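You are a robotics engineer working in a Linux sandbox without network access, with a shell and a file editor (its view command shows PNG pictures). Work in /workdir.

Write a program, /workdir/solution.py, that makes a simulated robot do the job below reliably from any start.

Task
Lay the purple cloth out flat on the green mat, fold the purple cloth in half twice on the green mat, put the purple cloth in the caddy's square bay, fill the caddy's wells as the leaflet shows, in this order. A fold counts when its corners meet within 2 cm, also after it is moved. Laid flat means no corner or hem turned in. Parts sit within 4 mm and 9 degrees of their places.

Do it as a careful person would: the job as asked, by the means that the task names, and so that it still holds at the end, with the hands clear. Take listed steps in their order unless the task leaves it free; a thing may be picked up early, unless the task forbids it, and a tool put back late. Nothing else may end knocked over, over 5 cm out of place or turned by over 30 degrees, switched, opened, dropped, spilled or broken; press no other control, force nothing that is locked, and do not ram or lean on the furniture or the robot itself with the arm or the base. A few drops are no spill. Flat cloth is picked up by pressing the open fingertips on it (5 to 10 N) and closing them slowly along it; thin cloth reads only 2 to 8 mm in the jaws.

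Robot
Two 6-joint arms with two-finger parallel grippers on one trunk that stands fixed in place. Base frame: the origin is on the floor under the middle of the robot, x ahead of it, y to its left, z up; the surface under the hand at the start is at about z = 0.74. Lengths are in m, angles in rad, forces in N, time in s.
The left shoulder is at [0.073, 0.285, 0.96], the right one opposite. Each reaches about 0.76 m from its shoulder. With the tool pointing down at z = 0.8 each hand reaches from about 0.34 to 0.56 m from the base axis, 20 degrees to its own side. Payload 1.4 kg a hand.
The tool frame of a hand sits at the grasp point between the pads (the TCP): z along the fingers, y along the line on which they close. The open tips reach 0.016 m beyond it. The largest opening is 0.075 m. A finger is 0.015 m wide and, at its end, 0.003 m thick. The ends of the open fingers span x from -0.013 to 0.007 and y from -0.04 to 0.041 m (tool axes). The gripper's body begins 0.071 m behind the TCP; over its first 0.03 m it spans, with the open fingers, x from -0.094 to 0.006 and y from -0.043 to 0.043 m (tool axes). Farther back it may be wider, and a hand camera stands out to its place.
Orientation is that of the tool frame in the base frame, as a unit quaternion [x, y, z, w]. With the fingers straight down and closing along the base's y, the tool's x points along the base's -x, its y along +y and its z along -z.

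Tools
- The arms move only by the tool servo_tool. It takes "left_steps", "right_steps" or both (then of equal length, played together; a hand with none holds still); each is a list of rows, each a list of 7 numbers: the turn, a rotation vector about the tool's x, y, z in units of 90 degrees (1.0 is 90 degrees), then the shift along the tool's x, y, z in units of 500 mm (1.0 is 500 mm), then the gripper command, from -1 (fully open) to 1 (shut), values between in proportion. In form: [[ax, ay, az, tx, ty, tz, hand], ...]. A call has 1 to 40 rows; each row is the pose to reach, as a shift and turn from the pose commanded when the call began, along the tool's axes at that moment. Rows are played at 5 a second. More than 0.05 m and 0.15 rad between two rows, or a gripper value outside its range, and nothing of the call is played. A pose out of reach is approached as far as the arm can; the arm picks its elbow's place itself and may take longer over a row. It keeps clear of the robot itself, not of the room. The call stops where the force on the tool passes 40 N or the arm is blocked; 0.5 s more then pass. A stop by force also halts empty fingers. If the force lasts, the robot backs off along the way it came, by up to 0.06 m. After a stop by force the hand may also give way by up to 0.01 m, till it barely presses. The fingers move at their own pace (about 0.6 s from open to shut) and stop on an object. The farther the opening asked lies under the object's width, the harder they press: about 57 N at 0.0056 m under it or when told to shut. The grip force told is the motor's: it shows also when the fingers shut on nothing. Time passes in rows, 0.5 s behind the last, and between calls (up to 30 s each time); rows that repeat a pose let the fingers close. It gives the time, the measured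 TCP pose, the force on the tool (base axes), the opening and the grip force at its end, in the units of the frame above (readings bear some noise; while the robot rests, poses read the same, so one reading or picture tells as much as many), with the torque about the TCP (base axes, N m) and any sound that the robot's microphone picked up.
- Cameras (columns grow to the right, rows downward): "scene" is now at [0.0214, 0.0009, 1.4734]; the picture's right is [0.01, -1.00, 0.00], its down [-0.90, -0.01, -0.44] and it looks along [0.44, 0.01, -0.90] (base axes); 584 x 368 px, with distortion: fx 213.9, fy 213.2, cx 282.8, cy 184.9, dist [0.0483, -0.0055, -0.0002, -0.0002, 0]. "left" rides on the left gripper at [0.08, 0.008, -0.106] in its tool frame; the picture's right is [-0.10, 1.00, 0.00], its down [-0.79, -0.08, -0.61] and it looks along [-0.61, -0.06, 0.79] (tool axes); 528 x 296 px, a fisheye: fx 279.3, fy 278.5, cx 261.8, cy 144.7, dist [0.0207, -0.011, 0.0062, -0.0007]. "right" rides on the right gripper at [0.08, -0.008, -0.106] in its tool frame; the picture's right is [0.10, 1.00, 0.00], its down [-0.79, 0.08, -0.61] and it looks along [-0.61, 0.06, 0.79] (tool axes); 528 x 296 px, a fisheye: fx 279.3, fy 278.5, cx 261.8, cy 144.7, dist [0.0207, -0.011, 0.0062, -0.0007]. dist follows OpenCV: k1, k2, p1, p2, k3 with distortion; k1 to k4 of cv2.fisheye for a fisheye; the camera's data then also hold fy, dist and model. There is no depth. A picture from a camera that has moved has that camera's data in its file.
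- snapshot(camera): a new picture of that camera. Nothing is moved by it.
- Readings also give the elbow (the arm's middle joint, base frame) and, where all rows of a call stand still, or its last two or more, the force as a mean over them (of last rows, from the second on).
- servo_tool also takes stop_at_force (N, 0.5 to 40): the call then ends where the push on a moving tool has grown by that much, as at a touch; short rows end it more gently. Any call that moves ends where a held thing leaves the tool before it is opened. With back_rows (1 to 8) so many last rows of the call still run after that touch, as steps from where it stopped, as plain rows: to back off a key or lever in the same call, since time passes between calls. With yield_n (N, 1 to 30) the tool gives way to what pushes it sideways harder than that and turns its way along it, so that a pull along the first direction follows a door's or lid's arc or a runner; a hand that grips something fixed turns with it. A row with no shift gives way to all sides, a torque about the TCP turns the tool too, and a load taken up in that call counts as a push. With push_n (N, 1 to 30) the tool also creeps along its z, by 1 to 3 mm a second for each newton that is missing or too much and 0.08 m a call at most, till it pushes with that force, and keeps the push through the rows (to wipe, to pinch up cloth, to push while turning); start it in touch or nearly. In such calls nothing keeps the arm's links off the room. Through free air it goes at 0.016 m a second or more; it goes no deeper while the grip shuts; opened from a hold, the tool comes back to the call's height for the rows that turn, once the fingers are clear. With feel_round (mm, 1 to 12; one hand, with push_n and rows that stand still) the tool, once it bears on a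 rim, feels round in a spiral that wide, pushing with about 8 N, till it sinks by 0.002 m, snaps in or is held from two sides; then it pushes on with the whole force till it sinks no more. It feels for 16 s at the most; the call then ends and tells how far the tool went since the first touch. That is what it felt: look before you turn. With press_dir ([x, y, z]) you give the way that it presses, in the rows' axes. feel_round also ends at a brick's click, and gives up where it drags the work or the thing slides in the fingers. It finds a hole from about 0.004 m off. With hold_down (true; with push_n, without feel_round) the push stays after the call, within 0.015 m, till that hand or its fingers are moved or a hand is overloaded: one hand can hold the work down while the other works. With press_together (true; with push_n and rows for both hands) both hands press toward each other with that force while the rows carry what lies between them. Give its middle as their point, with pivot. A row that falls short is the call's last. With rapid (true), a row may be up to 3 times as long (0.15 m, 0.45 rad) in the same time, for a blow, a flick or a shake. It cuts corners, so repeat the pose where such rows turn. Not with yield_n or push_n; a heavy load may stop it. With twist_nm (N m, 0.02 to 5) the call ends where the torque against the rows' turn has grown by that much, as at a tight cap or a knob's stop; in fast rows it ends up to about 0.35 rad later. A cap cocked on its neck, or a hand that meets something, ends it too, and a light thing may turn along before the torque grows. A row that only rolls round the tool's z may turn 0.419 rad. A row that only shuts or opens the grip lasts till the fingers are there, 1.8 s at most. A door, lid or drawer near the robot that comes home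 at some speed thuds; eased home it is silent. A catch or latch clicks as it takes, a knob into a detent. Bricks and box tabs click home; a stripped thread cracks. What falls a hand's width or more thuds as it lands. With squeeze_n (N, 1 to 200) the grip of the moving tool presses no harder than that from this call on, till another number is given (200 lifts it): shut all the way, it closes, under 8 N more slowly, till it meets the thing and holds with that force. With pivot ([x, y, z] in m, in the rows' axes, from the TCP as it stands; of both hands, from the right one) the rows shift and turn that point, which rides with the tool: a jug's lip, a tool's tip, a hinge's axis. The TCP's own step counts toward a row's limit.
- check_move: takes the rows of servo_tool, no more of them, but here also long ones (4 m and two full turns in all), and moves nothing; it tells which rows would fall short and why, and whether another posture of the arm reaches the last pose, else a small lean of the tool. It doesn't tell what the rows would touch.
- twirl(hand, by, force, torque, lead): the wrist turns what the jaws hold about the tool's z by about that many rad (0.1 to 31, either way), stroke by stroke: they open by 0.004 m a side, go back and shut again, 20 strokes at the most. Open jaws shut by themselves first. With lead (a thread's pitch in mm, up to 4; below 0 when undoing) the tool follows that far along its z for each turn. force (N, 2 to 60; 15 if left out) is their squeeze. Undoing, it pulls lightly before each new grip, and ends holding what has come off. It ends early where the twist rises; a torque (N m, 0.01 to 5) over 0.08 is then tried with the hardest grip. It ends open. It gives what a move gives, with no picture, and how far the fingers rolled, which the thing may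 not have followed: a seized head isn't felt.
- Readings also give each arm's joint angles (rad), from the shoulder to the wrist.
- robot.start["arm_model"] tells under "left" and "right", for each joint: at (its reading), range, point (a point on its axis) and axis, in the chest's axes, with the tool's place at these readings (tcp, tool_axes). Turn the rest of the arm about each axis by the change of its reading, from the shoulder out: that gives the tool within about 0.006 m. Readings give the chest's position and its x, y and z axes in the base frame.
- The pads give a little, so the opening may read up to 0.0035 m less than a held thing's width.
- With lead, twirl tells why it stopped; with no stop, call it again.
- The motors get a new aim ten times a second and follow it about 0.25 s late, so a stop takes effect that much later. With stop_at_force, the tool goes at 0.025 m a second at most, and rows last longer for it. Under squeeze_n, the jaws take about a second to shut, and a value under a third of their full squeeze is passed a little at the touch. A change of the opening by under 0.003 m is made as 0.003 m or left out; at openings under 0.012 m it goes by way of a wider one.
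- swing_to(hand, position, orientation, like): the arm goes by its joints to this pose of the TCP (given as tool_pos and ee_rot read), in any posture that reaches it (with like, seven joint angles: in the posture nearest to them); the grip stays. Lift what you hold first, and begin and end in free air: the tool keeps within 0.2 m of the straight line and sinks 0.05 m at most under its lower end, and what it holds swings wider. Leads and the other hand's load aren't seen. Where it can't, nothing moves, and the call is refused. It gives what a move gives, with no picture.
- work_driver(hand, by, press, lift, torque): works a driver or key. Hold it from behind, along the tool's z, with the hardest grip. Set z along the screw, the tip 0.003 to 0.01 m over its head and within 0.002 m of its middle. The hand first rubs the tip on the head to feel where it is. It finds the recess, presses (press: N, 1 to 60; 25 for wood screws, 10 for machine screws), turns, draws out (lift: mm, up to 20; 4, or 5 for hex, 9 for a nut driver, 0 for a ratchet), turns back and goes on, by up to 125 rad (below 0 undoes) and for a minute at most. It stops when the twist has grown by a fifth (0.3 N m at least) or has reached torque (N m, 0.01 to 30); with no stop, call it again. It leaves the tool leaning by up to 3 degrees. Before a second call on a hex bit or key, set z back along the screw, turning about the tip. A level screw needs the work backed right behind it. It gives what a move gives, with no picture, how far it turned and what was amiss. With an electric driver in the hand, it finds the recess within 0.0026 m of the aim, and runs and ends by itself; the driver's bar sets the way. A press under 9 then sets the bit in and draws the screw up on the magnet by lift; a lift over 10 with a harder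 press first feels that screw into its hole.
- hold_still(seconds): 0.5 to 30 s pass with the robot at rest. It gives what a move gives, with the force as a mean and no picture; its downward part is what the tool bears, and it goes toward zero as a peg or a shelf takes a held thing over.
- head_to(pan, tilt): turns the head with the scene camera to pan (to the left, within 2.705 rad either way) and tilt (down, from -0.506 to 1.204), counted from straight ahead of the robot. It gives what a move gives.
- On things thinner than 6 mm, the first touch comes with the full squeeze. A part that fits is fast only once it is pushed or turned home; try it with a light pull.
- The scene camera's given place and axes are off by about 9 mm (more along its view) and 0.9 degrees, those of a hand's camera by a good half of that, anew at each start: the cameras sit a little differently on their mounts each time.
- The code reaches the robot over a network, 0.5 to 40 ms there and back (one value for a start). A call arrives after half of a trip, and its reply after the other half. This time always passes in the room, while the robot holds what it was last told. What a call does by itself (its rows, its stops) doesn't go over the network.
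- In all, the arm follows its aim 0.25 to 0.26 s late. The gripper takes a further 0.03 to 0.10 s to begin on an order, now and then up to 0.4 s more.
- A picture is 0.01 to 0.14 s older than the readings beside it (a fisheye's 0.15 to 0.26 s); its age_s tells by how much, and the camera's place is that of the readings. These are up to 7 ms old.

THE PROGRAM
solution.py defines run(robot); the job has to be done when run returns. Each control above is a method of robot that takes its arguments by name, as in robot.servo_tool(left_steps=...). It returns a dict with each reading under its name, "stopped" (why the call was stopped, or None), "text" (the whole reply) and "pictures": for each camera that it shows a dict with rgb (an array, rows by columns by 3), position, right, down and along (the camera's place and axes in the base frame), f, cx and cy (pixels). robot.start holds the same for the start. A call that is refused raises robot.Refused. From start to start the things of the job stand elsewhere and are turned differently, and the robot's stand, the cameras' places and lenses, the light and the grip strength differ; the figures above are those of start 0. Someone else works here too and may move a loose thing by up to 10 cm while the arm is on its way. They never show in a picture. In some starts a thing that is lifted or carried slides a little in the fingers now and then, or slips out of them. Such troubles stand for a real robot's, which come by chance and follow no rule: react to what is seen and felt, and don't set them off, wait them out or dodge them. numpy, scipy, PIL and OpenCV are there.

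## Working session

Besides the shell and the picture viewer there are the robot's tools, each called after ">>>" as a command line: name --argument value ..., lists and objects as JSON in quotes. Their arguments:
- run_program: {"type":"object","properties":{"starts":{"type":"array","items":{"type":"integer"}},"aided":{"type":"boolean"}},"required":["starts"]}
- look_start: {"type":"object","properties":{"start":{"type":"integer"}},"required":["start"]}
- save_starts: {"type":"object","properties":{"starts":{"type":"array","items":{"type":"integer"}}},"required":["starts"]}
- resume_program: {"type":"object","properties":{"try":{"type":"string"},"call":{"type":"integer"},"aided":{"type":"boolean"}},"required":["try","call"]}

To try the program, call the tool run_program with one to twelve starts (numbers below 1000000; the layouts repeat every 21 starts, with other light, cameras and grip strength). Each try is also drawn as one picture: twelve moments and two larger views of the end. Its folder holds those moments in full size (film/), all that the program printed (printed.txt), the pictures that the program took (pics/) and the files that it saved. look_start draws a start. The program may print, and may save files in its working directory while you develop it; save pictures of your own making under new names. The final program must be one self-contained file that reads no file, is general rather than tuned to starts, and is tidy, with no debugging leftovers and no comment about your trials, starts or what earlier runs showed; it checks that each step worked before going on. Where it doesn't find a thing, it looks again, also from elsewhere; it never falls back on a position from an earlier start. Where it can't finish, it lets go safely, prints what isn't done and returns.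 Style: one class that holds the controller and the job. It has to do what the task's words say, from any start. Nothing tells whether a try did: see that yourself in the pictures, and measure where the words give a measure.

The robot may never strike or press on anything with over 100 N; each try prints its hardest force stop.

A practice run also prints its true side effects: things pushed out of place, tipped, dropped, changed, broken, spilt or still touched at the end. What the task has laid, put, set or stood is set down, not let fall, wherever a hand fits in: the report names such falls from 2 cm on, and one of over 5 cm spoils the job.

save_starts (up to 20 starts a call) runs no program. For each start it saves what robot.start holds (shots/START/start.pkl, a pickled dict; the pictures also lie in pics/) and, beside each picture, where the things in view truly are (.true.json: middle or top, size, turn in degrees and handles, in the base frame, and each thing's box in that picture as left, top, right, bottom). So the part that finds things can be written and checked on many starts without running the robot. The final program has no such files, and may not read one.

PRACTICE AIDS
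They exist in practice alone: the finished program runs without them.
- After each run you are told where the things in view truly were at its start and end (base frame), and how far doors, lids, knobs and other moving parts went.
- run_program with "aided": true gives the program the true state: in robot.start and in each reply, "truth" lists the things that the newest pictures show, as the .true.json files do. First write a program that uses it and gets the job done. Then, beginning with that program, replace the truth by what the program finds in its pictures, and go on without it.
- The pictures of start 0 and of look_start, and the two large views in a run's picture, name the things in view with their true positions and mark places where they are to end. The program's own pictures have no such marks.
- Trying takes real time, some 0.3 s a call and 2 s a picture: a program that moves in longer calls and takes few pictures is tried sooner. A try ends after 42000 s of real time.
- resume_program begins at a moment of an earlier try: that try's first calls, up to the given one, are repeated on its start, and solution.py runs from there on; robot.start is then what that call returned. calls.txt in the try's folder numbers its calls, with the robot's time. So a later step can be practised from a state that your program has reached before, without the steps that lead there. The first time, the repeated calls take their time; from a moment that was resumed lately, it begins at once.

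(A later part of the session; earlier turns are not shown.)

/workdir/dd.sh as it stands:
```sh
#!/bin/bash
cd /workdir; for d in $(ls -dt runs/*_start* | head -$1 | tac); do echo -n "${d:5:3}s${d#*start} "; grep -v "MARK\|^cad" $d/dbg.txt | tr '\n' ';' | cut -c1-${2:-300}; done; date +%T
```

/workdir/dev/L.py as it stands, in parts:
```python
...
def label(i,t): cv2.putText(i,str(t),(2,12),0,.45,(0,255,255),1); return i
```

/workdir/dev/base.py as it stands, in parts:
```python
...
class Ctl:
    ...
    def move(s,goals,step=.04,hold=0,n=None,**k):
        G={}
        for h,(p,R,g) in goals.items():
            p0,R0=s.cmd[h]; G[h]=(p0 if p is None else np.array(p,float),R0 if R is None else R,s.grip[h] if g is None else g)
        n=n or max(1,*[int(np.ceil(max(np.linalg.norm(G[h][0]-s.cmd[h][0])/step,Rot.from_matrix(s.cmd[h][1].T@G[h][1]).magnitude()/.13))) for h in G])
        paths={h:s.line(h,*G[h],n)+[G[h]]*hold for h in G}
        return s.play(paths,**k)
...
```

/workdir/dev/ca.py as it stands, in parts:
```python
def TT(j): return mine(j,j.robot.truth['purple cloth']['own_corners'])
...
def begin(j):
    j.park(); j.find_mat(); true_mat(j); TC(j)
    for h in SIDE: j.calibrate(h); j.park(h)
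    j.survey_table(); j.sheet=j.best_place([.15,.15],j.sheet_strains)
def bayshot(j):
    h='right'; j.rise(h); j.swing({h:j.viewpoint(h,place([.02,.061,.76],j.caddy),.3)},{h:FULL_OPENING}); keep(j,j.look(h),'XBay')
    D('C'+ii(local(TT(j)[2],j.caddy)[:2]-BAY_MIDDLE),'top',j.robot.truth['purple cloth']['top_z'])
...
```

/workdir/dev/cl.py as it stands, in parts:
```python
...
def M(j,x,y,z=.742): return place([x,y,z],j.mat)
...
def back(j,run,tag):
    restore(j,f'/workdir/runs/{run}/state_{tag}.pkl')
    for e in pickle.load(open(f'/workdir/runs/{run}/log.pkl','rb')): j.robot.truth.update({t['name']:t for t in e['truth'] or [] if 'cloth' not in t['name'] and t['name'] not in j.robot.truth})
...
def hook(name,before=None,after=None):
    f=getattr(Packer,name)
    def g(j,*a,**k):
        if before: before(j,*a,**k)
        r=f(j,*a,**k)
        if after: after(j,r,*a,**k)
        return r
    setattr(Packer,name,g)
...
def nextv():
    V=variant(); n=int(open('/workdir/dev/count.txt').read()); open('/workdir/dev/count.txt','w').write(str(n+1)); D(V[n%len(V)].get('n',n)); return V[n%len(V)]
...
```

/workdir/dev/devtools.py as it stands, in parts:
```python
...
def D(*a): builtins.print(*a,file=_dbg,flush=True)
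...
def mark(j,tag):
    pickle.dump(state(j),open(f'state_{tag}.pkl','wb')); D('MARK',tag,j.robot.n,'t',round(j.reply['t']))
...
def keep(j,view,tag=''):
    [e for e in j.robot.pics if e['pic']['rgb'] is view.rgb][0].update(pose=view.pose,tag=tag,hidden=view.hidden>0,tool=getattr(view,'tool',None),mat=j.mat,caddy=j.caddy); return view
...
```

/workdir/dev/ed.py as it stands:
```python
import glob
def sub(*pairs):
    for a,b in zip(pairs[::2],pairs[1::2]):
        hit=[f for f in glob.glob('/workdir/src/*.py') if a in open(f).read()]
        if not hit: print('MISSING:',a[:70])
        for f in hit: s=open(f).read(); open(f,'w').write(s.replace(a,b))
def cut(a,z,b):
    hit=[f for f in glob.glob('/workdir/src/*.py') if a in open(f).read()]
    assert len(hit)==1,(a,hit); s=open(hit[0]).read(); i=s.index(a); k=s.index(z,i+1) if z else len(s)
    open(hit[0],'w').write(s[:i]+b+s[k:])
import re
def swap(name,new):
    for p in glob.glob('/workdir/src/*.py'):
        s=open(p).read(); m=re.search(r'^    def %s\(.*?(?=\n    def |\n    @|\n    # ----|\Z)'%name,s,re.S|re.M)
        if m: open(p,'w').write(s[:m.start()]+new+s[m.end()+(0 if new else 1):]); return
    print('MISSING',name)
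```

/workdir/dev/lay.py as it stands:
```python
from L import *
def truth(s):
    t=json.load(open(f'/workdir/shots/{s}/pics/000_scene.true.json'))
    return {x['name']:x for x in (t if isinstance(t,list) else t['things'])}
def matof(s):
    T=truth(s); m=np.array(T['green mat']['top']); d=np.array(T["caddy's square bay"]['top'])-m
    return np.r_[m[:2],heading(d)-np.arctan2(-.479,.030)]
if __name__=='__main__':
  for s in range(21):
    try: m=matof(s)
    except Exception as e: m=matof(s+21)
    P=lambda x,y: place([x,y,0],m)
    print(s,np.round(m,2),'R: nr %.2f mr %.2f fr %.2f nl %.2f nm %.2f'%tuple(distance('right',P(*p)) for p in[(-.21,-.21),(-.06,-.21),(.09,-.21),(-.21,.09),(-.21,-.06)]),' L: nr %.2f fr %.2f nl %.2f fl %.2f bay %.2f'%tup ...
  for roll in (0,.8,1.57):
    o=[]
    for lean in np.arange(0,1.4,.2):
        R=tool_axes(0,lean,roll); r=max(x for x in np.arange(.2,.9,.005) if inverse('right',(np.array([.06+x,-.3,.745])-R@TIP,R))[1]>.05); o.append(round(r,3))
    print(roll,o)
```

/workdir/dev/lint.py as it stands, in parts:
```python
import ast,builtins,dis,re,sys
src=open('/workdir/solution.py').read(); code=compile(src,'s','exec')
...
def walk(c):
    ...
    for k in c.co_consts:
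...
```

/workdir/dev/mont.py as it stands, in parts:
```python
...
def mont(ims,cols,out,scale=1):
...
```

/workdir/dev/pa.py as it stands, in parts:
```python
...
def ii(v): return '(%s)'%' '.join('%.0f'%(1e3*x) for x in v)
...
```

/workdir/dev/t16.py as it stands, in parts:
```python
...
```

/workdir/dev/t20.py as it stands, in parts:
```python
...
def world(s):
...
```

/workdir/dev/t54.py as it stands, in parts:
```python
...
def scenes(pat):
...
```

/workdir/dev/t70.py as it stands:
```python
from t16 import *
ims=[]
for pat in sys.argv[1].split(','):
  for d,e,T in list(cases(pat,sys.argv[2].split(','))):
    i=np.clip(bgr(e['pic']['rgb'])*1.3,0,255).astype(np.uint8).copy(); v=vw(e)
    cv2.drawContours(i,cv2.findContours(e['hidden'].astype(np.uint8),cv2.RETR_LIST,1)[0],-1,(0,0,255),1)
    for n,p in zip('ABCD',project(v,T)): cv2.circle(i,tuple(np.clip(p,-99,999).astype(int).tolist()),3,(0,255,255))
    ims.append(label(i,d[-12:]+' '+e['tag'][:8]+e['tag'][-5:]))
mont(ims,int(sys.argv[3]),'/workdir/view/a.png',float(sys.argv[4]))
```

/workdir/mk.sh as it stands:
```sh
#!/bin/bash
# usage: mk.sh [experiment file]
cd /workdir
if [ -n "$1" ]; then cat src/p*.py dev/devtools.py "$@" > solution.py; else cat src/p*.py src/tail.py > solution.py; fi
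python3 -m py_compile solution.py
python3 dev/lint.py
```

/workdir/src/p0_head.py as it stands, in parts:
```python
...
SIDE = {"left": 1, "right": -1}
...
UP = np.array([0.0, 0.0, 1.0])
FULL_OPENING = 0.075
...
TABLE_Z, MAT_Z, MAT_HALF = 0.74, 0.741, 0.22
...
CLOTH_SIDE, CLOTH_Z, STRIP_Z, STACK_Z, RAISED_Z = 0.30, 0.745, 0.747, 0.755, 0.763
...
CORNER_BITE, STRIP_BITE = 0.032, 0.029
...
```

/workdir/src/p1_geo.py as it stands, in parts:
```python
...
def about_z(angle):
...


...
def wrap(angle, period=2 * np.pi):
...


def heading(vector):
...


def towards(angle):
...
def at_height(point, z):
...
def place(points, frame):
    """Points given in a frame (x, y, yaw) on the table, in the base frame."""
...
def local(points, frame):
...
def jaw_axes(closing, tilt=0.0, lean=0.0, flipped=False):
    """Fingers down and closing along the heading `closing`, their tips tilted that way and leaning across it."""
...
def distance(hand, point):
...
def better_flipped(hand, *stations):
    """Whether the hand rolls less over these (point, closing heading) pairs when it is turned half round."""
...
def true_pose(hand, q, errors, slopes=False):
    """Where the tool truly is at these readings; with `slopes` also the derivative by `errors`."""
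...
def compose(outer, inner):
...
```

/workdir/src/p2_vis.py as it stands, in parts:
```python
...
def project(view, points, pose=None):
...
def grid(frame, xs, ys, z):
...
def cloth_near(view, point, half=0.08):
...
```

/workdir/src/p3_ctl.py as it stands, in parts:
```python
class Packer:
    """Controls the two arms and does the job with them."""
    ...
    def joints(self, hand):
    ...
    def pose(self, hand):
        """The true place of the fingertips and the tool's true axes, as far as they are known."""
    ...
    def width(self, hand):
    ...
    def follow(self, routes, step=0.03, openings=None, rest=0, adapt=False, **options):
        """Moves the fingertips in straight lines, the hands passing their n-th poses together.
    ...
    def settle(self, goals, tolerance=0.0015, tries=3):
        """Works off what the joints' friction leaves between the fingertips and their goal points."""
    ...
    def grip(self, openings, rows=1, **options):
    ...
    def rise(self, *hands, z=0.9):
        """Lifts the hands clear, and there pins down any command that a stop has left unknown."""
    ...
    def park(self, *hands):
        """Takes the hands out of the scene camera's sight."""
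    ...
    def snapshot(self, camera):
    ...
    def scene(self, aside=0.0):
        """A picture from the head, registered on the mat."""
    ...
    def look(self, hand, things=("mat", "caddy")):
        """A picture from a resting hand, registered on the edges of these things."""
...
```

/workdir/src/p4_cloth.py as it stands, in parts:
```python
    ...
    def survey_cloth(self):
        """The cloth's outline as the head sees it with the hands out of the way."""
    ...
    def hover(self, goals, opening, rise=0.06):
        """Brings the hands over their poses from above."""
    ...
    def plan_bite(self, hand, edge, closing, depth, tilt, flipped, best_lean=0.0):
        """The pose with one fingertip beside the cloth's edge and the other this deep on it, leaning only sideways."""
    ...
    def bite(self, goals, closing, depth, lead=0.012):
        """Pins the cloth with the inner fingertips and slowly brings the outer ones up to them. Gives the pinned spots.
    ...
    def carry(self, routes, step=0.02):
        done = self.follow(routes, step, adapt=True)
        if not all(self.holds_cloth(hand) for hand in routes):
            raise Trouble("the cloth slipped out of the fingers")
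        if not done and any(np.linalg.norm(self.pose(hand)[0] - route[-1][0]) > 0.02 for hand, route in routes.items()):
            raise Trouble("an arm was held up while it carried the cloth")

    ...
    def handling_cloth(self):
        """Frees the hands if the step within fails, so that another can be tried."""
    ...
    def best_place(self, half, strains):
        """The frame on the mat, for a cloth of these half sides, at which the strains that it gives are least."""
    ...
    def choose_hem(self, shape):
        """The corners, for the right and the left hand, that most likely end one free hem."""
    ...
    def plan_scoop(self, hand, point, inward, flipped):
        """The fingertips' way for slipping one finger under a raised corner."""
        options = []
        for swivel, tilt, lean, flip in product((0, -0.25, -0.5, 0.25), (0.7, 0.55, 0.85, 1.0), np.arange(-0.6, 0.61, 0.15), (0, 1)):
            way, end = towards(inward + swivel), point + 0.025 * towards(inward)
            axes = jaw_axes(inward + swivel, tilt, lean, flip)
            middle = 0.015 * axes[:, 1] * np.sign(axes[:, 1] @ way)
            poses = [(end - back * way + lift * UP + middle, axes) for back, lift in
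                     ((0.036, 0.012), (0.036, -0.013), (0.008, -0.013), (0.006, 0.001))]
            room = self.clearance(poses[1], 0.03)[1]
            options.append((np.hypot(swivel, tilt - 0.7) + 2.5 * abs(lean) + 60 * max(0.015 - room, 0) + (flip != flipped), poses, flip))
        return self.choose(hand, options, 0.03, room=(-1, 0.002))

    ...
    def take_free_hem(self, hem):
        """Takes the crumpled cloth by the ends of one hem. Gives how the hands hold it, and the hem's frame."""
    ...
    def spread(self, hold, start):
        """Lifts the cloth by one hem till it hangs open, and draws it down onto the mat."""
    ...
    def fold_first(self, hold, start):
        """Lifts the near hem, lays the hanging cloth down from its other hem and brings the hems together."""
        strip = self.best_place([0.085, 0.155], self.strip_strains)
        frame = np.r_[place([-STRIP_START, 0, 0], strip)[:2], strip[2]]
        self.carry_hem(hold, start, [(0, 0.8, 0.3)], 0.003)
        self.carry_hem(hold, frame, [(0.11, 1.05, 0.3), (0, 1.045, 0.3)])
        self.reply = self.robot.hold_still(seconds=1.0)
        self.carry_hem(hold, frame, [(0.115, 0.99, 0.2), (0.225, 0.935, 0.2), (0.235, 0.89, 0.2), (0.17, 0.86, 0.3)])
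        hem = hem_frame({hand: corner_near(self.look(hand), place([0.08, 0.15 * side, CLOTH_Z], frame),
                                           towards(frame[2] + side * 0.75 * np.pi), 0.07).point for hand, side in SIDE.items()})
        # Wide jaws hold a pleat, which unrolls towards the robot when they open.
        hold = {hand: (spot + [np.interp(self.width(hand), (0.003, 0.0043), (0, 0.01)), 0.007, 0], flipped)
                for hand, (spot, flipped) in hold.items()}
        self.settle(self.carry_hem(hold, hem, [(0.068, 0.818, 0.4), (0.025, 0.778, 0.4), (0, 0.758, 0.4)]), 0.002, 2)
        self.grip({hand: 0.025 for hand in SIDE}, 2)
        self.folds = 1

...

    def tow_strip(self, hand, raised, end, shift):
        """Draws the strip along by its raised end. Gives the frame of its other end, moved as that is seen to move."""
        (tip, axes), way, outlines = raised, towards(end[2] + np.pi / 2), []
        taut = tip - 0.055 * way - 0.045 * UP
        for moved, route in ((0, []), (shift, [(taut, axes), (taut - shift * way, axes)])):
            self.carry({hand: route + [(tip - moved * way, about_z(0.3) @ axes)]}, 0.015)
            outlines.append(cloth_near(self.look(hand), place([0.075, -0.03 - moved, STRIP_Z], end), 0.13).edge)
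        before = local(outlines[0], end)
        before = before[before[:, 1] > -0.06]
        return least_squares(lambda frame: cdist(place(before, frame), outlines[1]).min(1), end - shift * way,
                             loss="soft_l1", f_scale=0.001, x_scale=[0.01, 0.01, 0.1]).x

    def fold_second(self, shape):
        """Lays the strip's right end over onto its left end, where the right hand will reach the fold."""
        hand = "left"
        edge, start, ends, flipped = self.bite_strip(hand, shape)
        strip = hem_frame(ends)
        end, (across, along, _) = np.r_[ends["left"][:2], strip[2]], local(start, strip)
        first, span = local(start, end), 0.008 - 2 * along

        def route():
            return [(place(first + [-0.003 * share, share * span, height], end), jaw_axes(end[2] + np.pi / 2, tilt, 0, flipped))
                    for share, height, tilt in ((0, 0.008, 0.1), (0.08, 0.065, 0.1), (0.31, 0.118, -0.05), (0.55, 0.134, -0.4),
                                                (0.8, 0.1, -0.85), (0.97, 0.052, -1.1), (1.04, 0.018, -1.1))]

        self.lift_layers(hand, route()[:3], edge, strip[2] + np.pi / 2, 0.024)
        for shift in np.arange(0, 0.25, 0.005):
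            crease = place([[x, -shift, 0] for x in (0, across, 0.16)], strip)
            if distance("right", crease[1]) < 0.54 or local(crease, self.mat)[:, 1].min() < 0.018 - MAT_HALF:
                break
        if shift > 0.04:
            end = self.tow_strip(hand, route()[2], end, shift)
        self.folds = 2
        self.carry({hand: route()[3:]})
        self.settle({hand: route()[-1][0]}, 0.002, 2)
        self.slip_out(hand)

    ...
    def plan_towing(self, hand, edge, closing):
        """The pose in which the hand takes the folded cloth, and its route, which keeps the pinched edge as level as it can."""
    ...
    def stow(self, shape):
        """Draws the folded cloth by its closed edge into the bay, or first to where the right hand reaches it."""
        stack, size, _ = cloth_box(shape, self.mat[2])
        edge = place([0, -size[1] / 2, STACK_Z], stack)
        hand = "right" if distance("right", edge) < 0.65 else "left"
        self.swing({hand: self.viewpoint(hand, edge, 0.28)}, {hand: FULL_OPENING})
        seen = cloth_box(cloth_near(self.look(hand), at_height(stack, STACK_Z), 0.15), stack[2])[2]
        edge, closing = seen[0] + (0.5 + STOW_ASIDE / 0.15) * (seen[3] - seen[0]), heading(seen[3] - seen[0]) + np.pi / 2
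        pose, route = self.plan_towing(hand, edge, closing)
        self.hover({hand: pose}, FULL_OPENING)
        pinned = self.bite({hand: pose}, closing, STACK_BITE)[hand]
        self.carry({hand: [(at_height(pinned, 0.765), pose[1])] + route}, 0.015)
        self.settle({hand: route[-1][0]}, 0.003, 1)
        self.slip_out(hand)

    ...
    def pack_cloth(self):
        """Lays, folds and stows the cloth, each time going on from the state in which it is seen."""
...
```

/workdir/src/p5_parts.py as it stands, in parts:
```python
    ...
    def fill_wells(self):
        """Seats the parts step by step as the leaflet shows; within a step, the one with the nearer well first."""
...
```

```bash
cd /workdir && cat > dev/x.py <<'E'
from ed import *
swap('tow_strip','''    def tow_strip(self, hand, raised, end, move):
        """Draws the strip along by its raised end. Gives the frame of its other end, moved as that is seen to move."""
        (tip, axes), outlines = raised, []
        taut = tip - 0.066 * towards(end[2] + np.pi / 2) - 0.045 * UP
        for moved, route in ((0, []), (move, [(taut, axes), (taut + move, axes)])):
            self.carry({hand: route + [(tip + moved, about_z(0.3) @ axes)]}, 0.015)
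            outlines.append(cloth_near(self.look(hand), place([0.075, -0.03, STRIP_Z], end) + moved, 0.13).edge)
        before = local(outlines[0], end)
        before = before[before[:, 1] > -0.06]
        return least_squares(lambda frame: cdist(place(before, frame), outlines[1]).min(1), end + move,
                             loss="soft_l1", f_scale=0.001, x_scale=[0.01, 0.01, 0.1]).x

    def plan_strip_move(self, strip):
        """The move over the mat that brings the strip's middle as near to the right arm as it needs it."""
        crease = place([[0, 0, 0], [0.08, 0, 0], [0.16, 0, 0]], strip)
        moves = [about_z(strip[2]) @ [-slope * length, -length, 0] for slope, length in product((0, 0.1, 0.2), np.arange(0.04, 0.25, 0.005))]
        moves = [move for move in moves if (local(crease + move, self.mat)[:, :2] + MAT_HALF > [0.022, 0.018]).all()]
        return min([np.zeros(3)] + moves, key=lambda move: max(distance("right", crease[1] + move), 0.54) + 0.3 * np.linalg.norm(move))
''')
cut('        for shift in np.arange(0, 0.25, 0.005):','        self.folds = 2','''        move = self.plan_strip_move(strip)
        if move.any():
            end = self.tow_strip(hand, route()[2], end, move)
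''')
sub('''        end, (across, along, _) = np.r_[ends["left"][:2], strip[2]], local(start, strip)
        first, span = local(start, end), 0.008 - 2 * along
''','''        end = np.r_[ends["left"][:2], strip[2]]
        first, span = local(start, end), 0.005 - 2 * local(start, strip)[1]
''',
'''        hand = "right" if distance("right", edge) < 0.65 else "left"
''','''        hand = "left"
        with suppress(Trouble):
            self.plan_towing("right", edge, stack[2] + np.pi / 2)
            hand = "right"
''',
'(0.003, 0.0043), (0, 0.01)), 0.007, 0]','(0.003, 0.0043), (0, 0.01)) - 0.003 * SIDE[hand], 0.008, 0]')
E
cd dev; python3 x.py; cd ..; ./mk.sh; cd dev; cat e57.py; cat > t72.py <<'E'
from t20 import *
for s in range(21):
    j=world(s)
    try: C=np.array(truth(s)['purple cloth']['own_corners'])
    except Exception: C=np.array(truth(s+21)['purple cloth']['own_corners'])
    j.sheet=j.best_place([.15,.15],j.sheet_strains); f=heading(C[1]-C[0])-np.pi/2; h='right'
    fl=better_flipped(h,(C[0],f+.5),(place([-.13,-.14,0],j.sheet),j.sheet[2]))
    try:
        P,flip=j.plan_scoop(h,at_height(C[0],.763),f+.5,fl); R=P[0][1]; y=R[:,1]*np.sign(R[:,1]@towards(f+.5))
        print(s,int(fl),flip,'d%.2f sw%.2f tilt%.2f lean%.2f'%(distance(h,C[0]),wrap(heading(y)-f-.5),np.arcsin(y[2]),np.arcsin(R[:,2]@towards(heading(y)-np.pi/2))),end=' | ')
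    except Trouble: print(s,'nip',end=' | ')
E
python3 t72.py
```

```text
def shot(j,h,tag):
    j.reply=j.robot.hold_still(seconds=.5); v=j.snapshot(h); v.hidden=np.zeros(1); v.pose=compose(true_pose(h,v.joints,j.errors[h]),j.mount[h]); keep(j,v,'XB'+tag)
    t,R=j.pose(h); D(tag,'w%.1f'%(1e3*j.width(h)),ii((TT(j)[0]-t)@R))
def sc(self,hand,poses):
    self.hover({hand: poses[0]}, 0.03, rise=0.03); self.look(hand); A0=TT(self)[0]; R=poses[0][1]; way=unit(poses[2][0]-poses[1][0])
    for more,last,up in VV['do']:
        self.snapshot(hand); s=(TT(self)[0]-A0)*[1,1,0]; P=[(p+s+e*way/1e3+z*UP/1e3,R) for (p,_),e,z in zip(poses,(0,0,more,more,last),(0,0,0,up,up))]
        self.follow({hand: P[:1]}, 0.012); self.settle({hand: P[0][0]}, 0.002)
        self.follow({hand: P[1:3]}, 0.006); shot(self,hand,'in'); self.follow({hand: P[3:]}, 0.006)
        self.grip({hand: 0.0}, 4, squeeze_n=200); shot(self,hand,'g%d %d %d'%(more,last,up))
        self.grip({hand:.03},2); self.follow({hand:[(P[-1][0]-.035*way,R)]},.012)
    raise Trouble('end')
Packer.scoop_corner=sc
def experiment(j):
    global VV
    VV=nextv(); back(j,*VV['at']); j.take_free_hem(j.choose_hem(j.survey_cloth()))
0 0 0 d0.47 sw-0.25 tilt0.70 lean0.00 | 1 0 0 d0.46 sw-0.25 tilt0.70 lean0.00 | 2 0 0 d0.59 sw-0.50 tilt0.70 lean0.00 | 3 0 0 d0.63 sw-0.50 tilt0.85 lean0.00 | 4 1 1 d0.58 sw-0.50 tilt0.70 lean0.00 | 5 0 0 d0.61 sw-0.50 tilt0.55 lean0.30 | 6 0 0 d0.43 sw0.00 tilt0.70 lean0.00 | 7 0 0 d0.61 sw-0.50 tilt0.70 lean0.15 | 8 1 1 d0.57 sw-0.50 tilt0.70 lean0.15 | 9 0 0 d0.62 sw-0.50 tilt0.70 lean0.30 | 10 0 0 d0.60 sw-0.50 tilt0.70 lean0.00 | 11 0 0 d0.57 sw-0.50 tilt0.85 lean0.15 | 12 0 0 d0.46 sw-0.25 tilt0.70 lean0.00 | 13 0 0 d0.51 sw-0.50 tilt0.70 lean0.00 | 14 0 0 d0.62 sw-0.50 tilt0.85 lean0.00 | 15 0 0 d0.62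 sw-0.50 tilt0.85 lean0.00 | 16 0 0 d0.53 sw-0.50 tilt0.70 lean0.15 | 17 1 1 d0.61 sw-0.50 tilt0.70 lean0.15 | 18 0 0 d0.45 sw0.00 tilt0.55 lean0.00 | 19 0 0 d0.64 sw-0.50 tilt0.55 lean0.60 | 20 0 0 d0.56 sw-0.50 tilt0.70 lean0.30 | 
```

```bash
cd /workdir; ls runs/145_start61/state_*; cat > dev/e57.py <<'E'
def shot(j,h,tag):
    j.reply=j.robot.hold_still(seconds=.5); v=j.snapshot(h); v.hidden=np.zeros((296,528)); v.pose=compose(true_pose(h,v.joints,j.errors[h]),j.mount[h]); keep(j,v,'XB'+tag)
    t,R=j.pose(h); D(tag,'w%.1f'%(1e3*j.width(h)),ii((TT(j)[0]-t)@R),'lowtip z%.0f'%(1e3*(t[2]-abs(R[2,1])*j.width(h)/2)))
def sc(self,hand,poses):
    self.hover({hand: poses[0]}, 0.03, rise=0.03); self.look(hand); self.follow({hand: poses[:1]}, 0.012); self.settle({hand: poses[0][0]}, 0.002)
    for i in (1,2,3): self.follow({hand: poses[i:i+1]}, 0.006); shot(self,hand,'s%d'%i)
    self.grip({hand: 0.0}, 4, squeeze_n=200); shot(self,hand,'g'); t,R=self.pose(hand); self.follow({hand:[(t+.05*UP,R)]},adapt=True); shot(self,hand,'up')
Packer.scoop_corner=sc
def experiment(j):
    V=nextv(); back(j,*V['at']); j.spread(*j.take_free_hem(j.choose_hem(j.survey_cloth()))); j.survey_cloth()
E
n=$(ls runs/145_start61/state_4*.pkl | grep -o '_4[0-9]' | tr -d _); echo $n; echo "[dict(at=('145_start61',$n))]" > dev/variant.txt; ./mk.sh dev/cl.py dev/pa.py dev/ca.py dev/e57.py
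```

```text
runs/145_start61/state_119.pkl
runs/145_start61/state_159.pkl
runs/145_start61/state_196.pkl
runs/145_start61/state_204.pkl
runs/145_start61/state_212.pkl
runs/145_start61/state_43.pkl
runs/145_start61/state_84.pkl
runs/145_start61/state_end.pkl
43
```

>>> resume_program --try "145_start61" --call 43 --aided true

```text
start 61: the program ran to its end; ended at 159 s after 53 calls; force stops 0; side effects: pk cloth is still touched; picture: runs/153_start61/film.png
truly, at the start (base frame, m): purple cloth middle [0.477, 0.059, 0.749], its own corners [[0.584, 0.065, 0.762], [0.306, -0.009, 0.766], [0.357, 0.016, 0.748], [0.594, 0.184, 0.743]], 43% lying open; green mat top [0.352, 0.326, 0.741], turned -55.0 degrees; caddy's square bay top [0.651, -0.049, 0.745], turned -55.0 degrees; wax tin middle [0.549, -0.165, 0.76], turned -64.0 degrees; chrome paste tin middle [0.569, -0.356, 0.76], turned 127.0 degrees; alloy polish bottle middle [0.506, -0.255, 0.782], turned -2.0 degrees; touch-up paint bottle middle [0.423, -0.13, 0.77], turned 67.0 degrees; visor spray bottle middle [0.578, -0.227, 0.785], turned 84.0 degrees; saddle soap bottle middle [0.474, -0.201, 0.78], turned 53.0 degrees; spoke brush middle [0.474, -0.079, 0.777], turned 132.0 degrees
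truly, at the end (base frame, m): purple cloth middle [0.259, 0.348, 0.785], its own corners [[0.339, 0.385, 0.746], [0.22, 0.47, 0.943], [0.368, 0.415, 0.744], [0.312, 0.199, 0.744]], 34% lying open; green mat top [0.352, 0.326, 0.741], turned -55.0 degrees; wax tin middle [0.549, -0.165, 0.76], turned -64.0 degrees; chrome paste tin middle [0.569, -0.356, 0.76], turned 127.0 degrees; alloy polish bottle middle [0.506, -0.255, 0.782], turned -2.0 degrees; touch-up paint bottle middle [0.423, -0.13, 0.77], turned 67.0 degrees; visor spray bottle middle [0.578, -0.227, 0.785], turned 84.0 degrees; saddle soap bottle middle [0.474, -0.201, 0.78], turned 53.0 degrees; spoke brush middle [0.474, -0.079, 0.777], turned 132.0 degrees; orange t-shirt middle [0.011, 0.561, 0.778], its own corners (two of the hem, then the upper outer ends) [[-0.048, 0.518, 0.741], [0.002, 0.57, 0.741], [0.11, 0.514, 0.741], [-0.077, 0.6, 0.741]], the middle of its top edge [0.082, 0.598, 0.747], 19% lying open; folded yellow t-shirt middle [0.196, 0.702, 0.771], turned -54.0 degrees; folded blue t-shirt middle [0.209, 0.702, 0.75], turned -56.0 degrees; caddy middle [0.686, -0.099, 0.755], turned -55.0 degrees
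```

```bash
cd /workdir && ./dd.sh 1 600; d=$(ls -dt runs/*_start* | head -1); cd dev; python3 t70.py ${d:5} XB,scoop 3 0.8
```

```text
153s61 2;s1 w30.2 (-14 2 4) lowtip z746;s2 w30.2 (-22 -13 -14) lowtip z750;s3 w30.2 (-19 -15 -12) lowtip z760;g w6.1 (-19 -4 -16) lowtip z770;up w6.1 (-20 -4 -15) lowtip z820;!45  r:meet the robot's ;EXC Trouble('an arm was held up while it carried the cloth') ['experiment:2156', 'spread:1518', 'carry_hem:1470', 'carry:1291'];!49 5r held thing left too;
19:40:18
```

View /workdir/view/a.png

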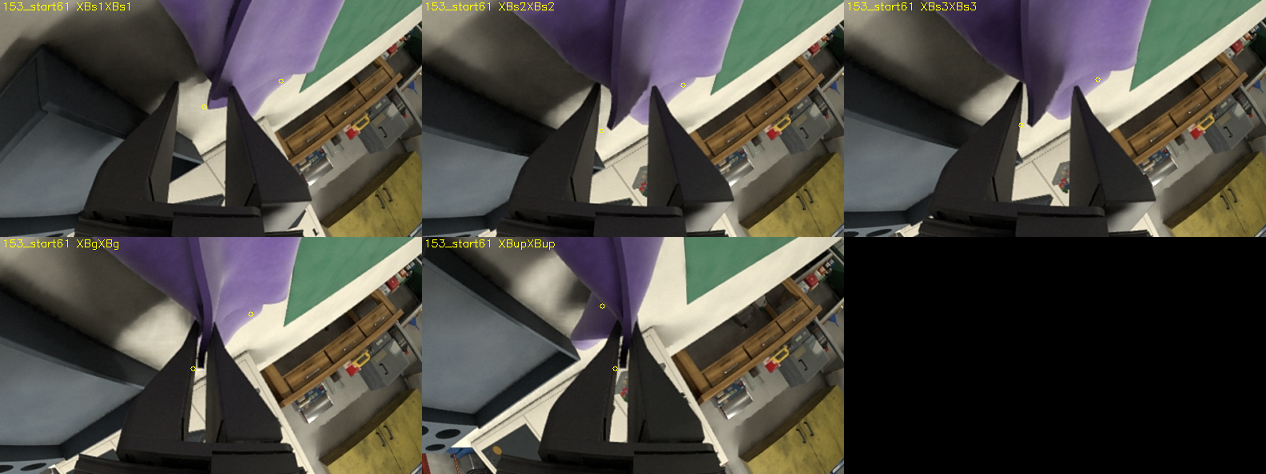

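```bash
cd /workdir && cat > dev/x.py <<'E'
from ed import *
sub('way, end = towards(inward + swivel), point + 0.025 * towards(inward)','way, end = towards(inward + swivel), point + (0.025 - 0.008 * abs(lean)) * towards(inward) + 0.01 * abs(lean) * UP',
'route[-1][0]) > 0.02 for hand','route[-1][0]) > 0.04 for hand')
E
cd dev; python3 x.py; cd ..; cat > dev/e59.py <<'E'
def drag(j,h,end,way,roll,tilt0,fl):
    c=j.mat[2]+way; e=M(j,*end)
    def P(s,z,t): return at_height(e+s*towards(c),z),jaw_axes(c,t,0,fl)@about_z(roll)
    j.carry({h:[P(.15,1.05,.5),P(.3,1.17,1.0),P(.4,1.17,1.1)]}); j.reply=j.robot.hold_still(seconds=1.); keep(j,j.scene(),'hang')
    j.carry({h:[P(.4*(1-s),z,1.1-.7*s) for s,z in ((.3,1.1),(.57,1.02),(.79,.92),(.92,.84),(1,.755))]})
    keep(j,j.scene(),'Xc'); T=TT(j); D(j.robot.truth['purple cloth']['lies_open'],ii(np.linalg.norm(T-T[1],axis=1)))
def experiment(j):
    back(j,'145_start61',84); j.command={h:j.joints(h) for h in SIDE}; j.adrift=set(SIDE); j.opening={h:0 for h in SIDE}
    j.grip({'right':.03}); j.park('right'); j.rise('left'); h='left'
    R=j.pose(h)[1]; fl=R[:,1]@jaw_axes(j.sheet[2])[:,1]<0
    for way,roll in ((-.9,0),(-.9,0),(-1.1,.5),(-.9,-.5),(-.7,0),(-1.2,0)): drag(j,h,(-.06,.12),way,roll,0,fl)
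    j.grip({h:.03},3)
E
./mk.sh dev/cl.py dev/pa.py dev/ca.py dev/e59.py
```

```text
(no output)
```

>>> resume_program --try "145_start61" --call 75 --aided true

```text
start 61: the program ran to its end; ended at 248 s after 41 calls; force stops 0; side effects: none; picture: runs/154_start61/film.png
truly, at the start (base frame, m): purple cloth middle [0.477, 0.059, 0.749], its own corners [[0.584, 0.065, 0.762], [0.306, -0.009, 0.766], [0.357, 0.016, 0.748], [0.594, 0.184, 0.743]], 43% lying open; green mat top [0.352, 0.326, 0.741], turned -55.0 degrees; caddy's square bay top [0.651, -0.049, 0.745], turned -55.0 degrees; wax tin middle [0.549, -0.165, 0.76], turned -64.0 degrees; chrome paste tin middle [0.569, -0.356, 0.76], turned 127.0 degrees; alloy polish bottle middle [0.506, -0.255, 0.782], turned -2.0 degrees; touch-up paint bottle middle [0.423, -0.13, 0.77], turned 67.0 degrees; visor spray bottle middle [0.578, -0.227, 0.785], turned 84.0 degrees; saddle soap bottle middle [0.474, -0.201, 0.78], turned 53.0 degrees; spoke brush middle [0.474, -0.079, 0.777], turned 132.0 degrees
truly, at the end (base frame, m):
```

```bash
cd /workdir && ./dd.sh 1 600; d=$(ls -dt runs/*_start* | head -1); cd dev; cat > t73.py <<'E'
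from t54 import *
ims=[]; want=sys.argv[2].split(',')
for d,e,c in scenes(sys.argv[1]):
    k='%s@%d'%(d.split('start')[1],e['n']); s=int(d.split('start')[1])%21
    if k in want or want==['all'] or e['tag'] in want:
        try: tm=matof(s)
        except Exception: tm=matof(s+21)
        v=vw(e); st=np.arange(.28,-.3,-.003); sy=np.arange(.26,-.42,-.003); p=project(v,grid(e['mat'],st,sy,CLOTH_Z)).astype(np.float32)
        i=np.clip(cv2.remap(bgr(v.rgb),p[...,0],p[...,1],cv2.INTER_CUBIC)*1.3,0,255).astype(np.uint8)
        for n,q in zip('ABCD',local(c['own_corners'],tm)): u=(int((.26-q[1])/.003),int((.28-q[0])/.003)); cv2.circle(i,u,2,(0,255,255)); cv2.putText(i,n,(u[0]+3,u[1]-3),0,.35,(0,255,255))
        ims.append(label(i,k))
mont(ims,int(sys.argv[3]),'/workdir/view/a.png',float(sys.argv[4]) if len(sys.argv)>4 else 1)
E
python3 t73.py ${d:5} all 6
```

```text
154s61 0.54 (81 0 200 353);0.51 (105 0 143 373);0.53 (94 0 141 367);0.56 (78 0 133 360);0.56 (83 0 132 365);0.53 (119 0 138 382);
19:46:36
```

View /workdir/view/a.png

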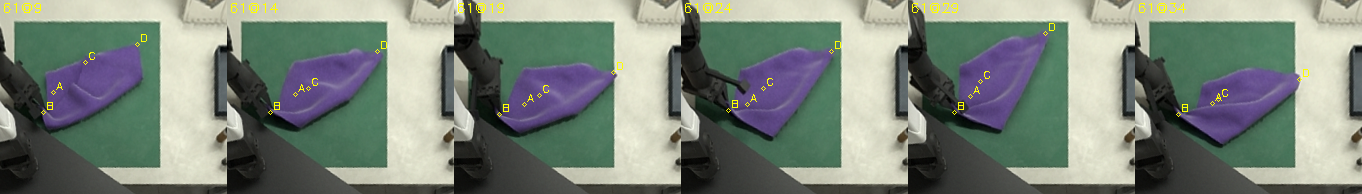

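```bash
cd /workdir && cat > dev/e59.py <<'E'
def drag(j,h,end,way,fl,L=.33):
    c=j.mat[2]+way; e=M(j,*end)
    def P(s,z,t): return at_height(e+s*towards(c),z),jaw_axes(c,t,0,fl)
    t,R=j.pose(h); j.carry({h:[(t+.12*UP,R),P(.2,1.1,.5),P(L,1.09,.8)]}); j.reply=j.robot.hold_still(seconds=1.)
    j.carry({h:[P(L*(1-s),z,.8-.4*s) for s,z in ((.3,1.03),(.57,.965),(.79,.89),(.92,.82),(1,.755))]})
    T=TT(j); j.grip({h:.03},3); t=j.pose(h)[0]; s=j.survey_cloth(); T=TT(j); D(j.robot.truth['purple cloth']['lies_open'],ii(np.linalg.norm(T-t,axis=1))); return s
def experiment(j):
    back(j,'154_start61','end'); h='left'; s=j.survey_cloth(); rng=np.random.default_rng(1)
    for k in range(11):
      with j.handling_cloth():
        C=[c for c in s.corners if c.point[0]>.25 and distance(h,c.point)<.55 and (k==0 or np.linalg.norm(c.point-M(j,0,.05))>.06)]; c=C[rng.integers(len(C))] if k else max(C,key=lambda c:c.share*(c.share<.4)); cl=heading(-c.outward); fl=better_flipped(h,(c.point,cl)); D('share%.2f'%c.share)
        g={h:j.plan_bite(h,c.point,cl,CORNER_BITE,.1,fl)}; j.hover(g,FULL_OPENING); j.bite(g,cl,CORNER_BITE)
        s=drag(j,h,(0,.05),-1.57,True)
E
./mk.sh dev/cl.py dev/pa.py dev/ca.py dev/e59.py; grep MARK runs/154_start61/dbg.txt
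```

```text
MARK end 35 t 240
```

>>> resume_program --try "154_start61" --call 35 --aided true

```text
start 61: the program ran to its end; ended at 420 s after 211 calls; force stops 0; side effects: none; picture: runs/155_start61/film.png
truly, at the start (base frame, m): purple cloth middle [0.477, 0.059, 0.749], its own corners [[0.584, 0.065, 0.762], [0.306, -0.009, 0.766], [0.357, 0.016, 0.748], [0.594, 0.184, 0.743]], 43% lying open; green mat top [0.352, 0.326, 0.741], turned -55.0 degrees; caddy's square bay top [0.651, -0.049, 0.745], turned -55.0 degrees; wax tin middle [0.549, -0.165, 0.76], turned -64.0 degrees; chrome paste tin middle [0.569, -0.356, 0.76], turned 127.0 degrees; alloy polish bottle middle [0.506, -0.255, 0.782], turned -2.0 degrees; touch-up paint bottle middle [0.423, -0.13, 0.77], turned 67.0 degrees; visor spray bottle middle [0.578, -0.227, 0.785], turned 84.0 degrees; saddle soap bottle middle [0.474, -0.201, 0.78], turned 53.0 degrees; spoke brush middle [0.474, -0.079, 0.777], turned 132.0 degrees
truly, at the end (base frame, m):
```

```bash
cd /workdir && ./dd.sh 1 900; d=$(ls -dt runs/*_start* | head -1); cd dev; python3 t73.py ${d:5} all 6
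```

```text
155s61 !1  r:joint 4 at its en;share0.35;!4  l:meet the other ar;!5  l:meet the other ar;!7  l:meet the other ar;!8  l:meet the other ar;!9  l:meet the other ar;!13  l:meet the other ar;!16  l:meet the other ar;the cloth slipped out of the fingers;!19  r:meet the other ar;share0.41;!21  l:meet the other ar;!22  l:meet the other ar;!24  l:meet the other ar;!25  l:meet the other ar;!26  l:meet the other ar;!27  l:meet the other ar;!28  l:meet the other ar;!29  l:meet the other ar;!30  l:meet the other ar;!31  l:meet the other ar;!32  l:meet the other ar;!33  l:meet the other ar;!35  l:meet the other ar;the cloth slipped out of the fingers;share0.44;0.3 (179 55 26 236);share0.43;0.3 (171 60 64 247);share0.48;0.42 (94 128 279 59);share0.29;0.47 (80 46 230 331);share0.35;0.33 (167 287 11 262);share0.47;0.48 (265 342 90 69);share0.47;0.42 (289 101 88 140);share0.37;0.45 (18 268 174 259);share0.41;0.5
19:59:08
```

View /workdir/view/a.png

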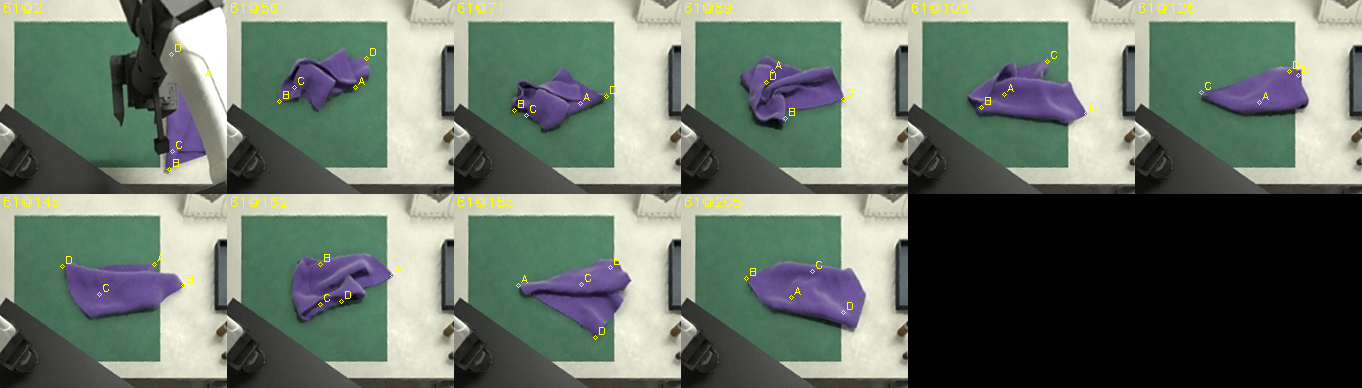

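```bash
cd /workdir && cat > dev/e60.py <<'E'
hook('plan_towing',after=lambda j,r,h,*a: setattr(j,'pt',h[0]+'%.1f'%r[0][1][2,0]))
hook('stow',after=lambda j,r,*a: D(j.pt))
hook('scoop_corner',after=lambda j,r,h,*a: D('sc%.1f'%(1e3*j.width(h))))
hook('bite',after=lambda j,r,g,*a,**k: D('w'+'/'.join('%.1f'%(1e3*j.width(h)) for h in g)))
def experiment(j):
    if j.reply['t']>1:
        V=nextv(); back(j,*V['at']); j.folds=V.get('folds',j.folds); lf=j.lay_flat; j.lay_flat=lambda: (setattr(j,'lay_flat',lf),j.survey_cloth())[1]
    else: begin(j)
    j.pack_cloth(); bayshot(j)
    if FULL: D('PARTS'); mark(j,'parts'); j.fill_wells(); j.survey_cloth()
E
echo "FULL=True" > dev/full.py; echo "FULL=False" > dev/half.py; ./mk.sh dev/cl.py dev/pa.py dev/ca.py dev/full.py dev/e60.py
```

```text
NO ATTR pt 2149
```

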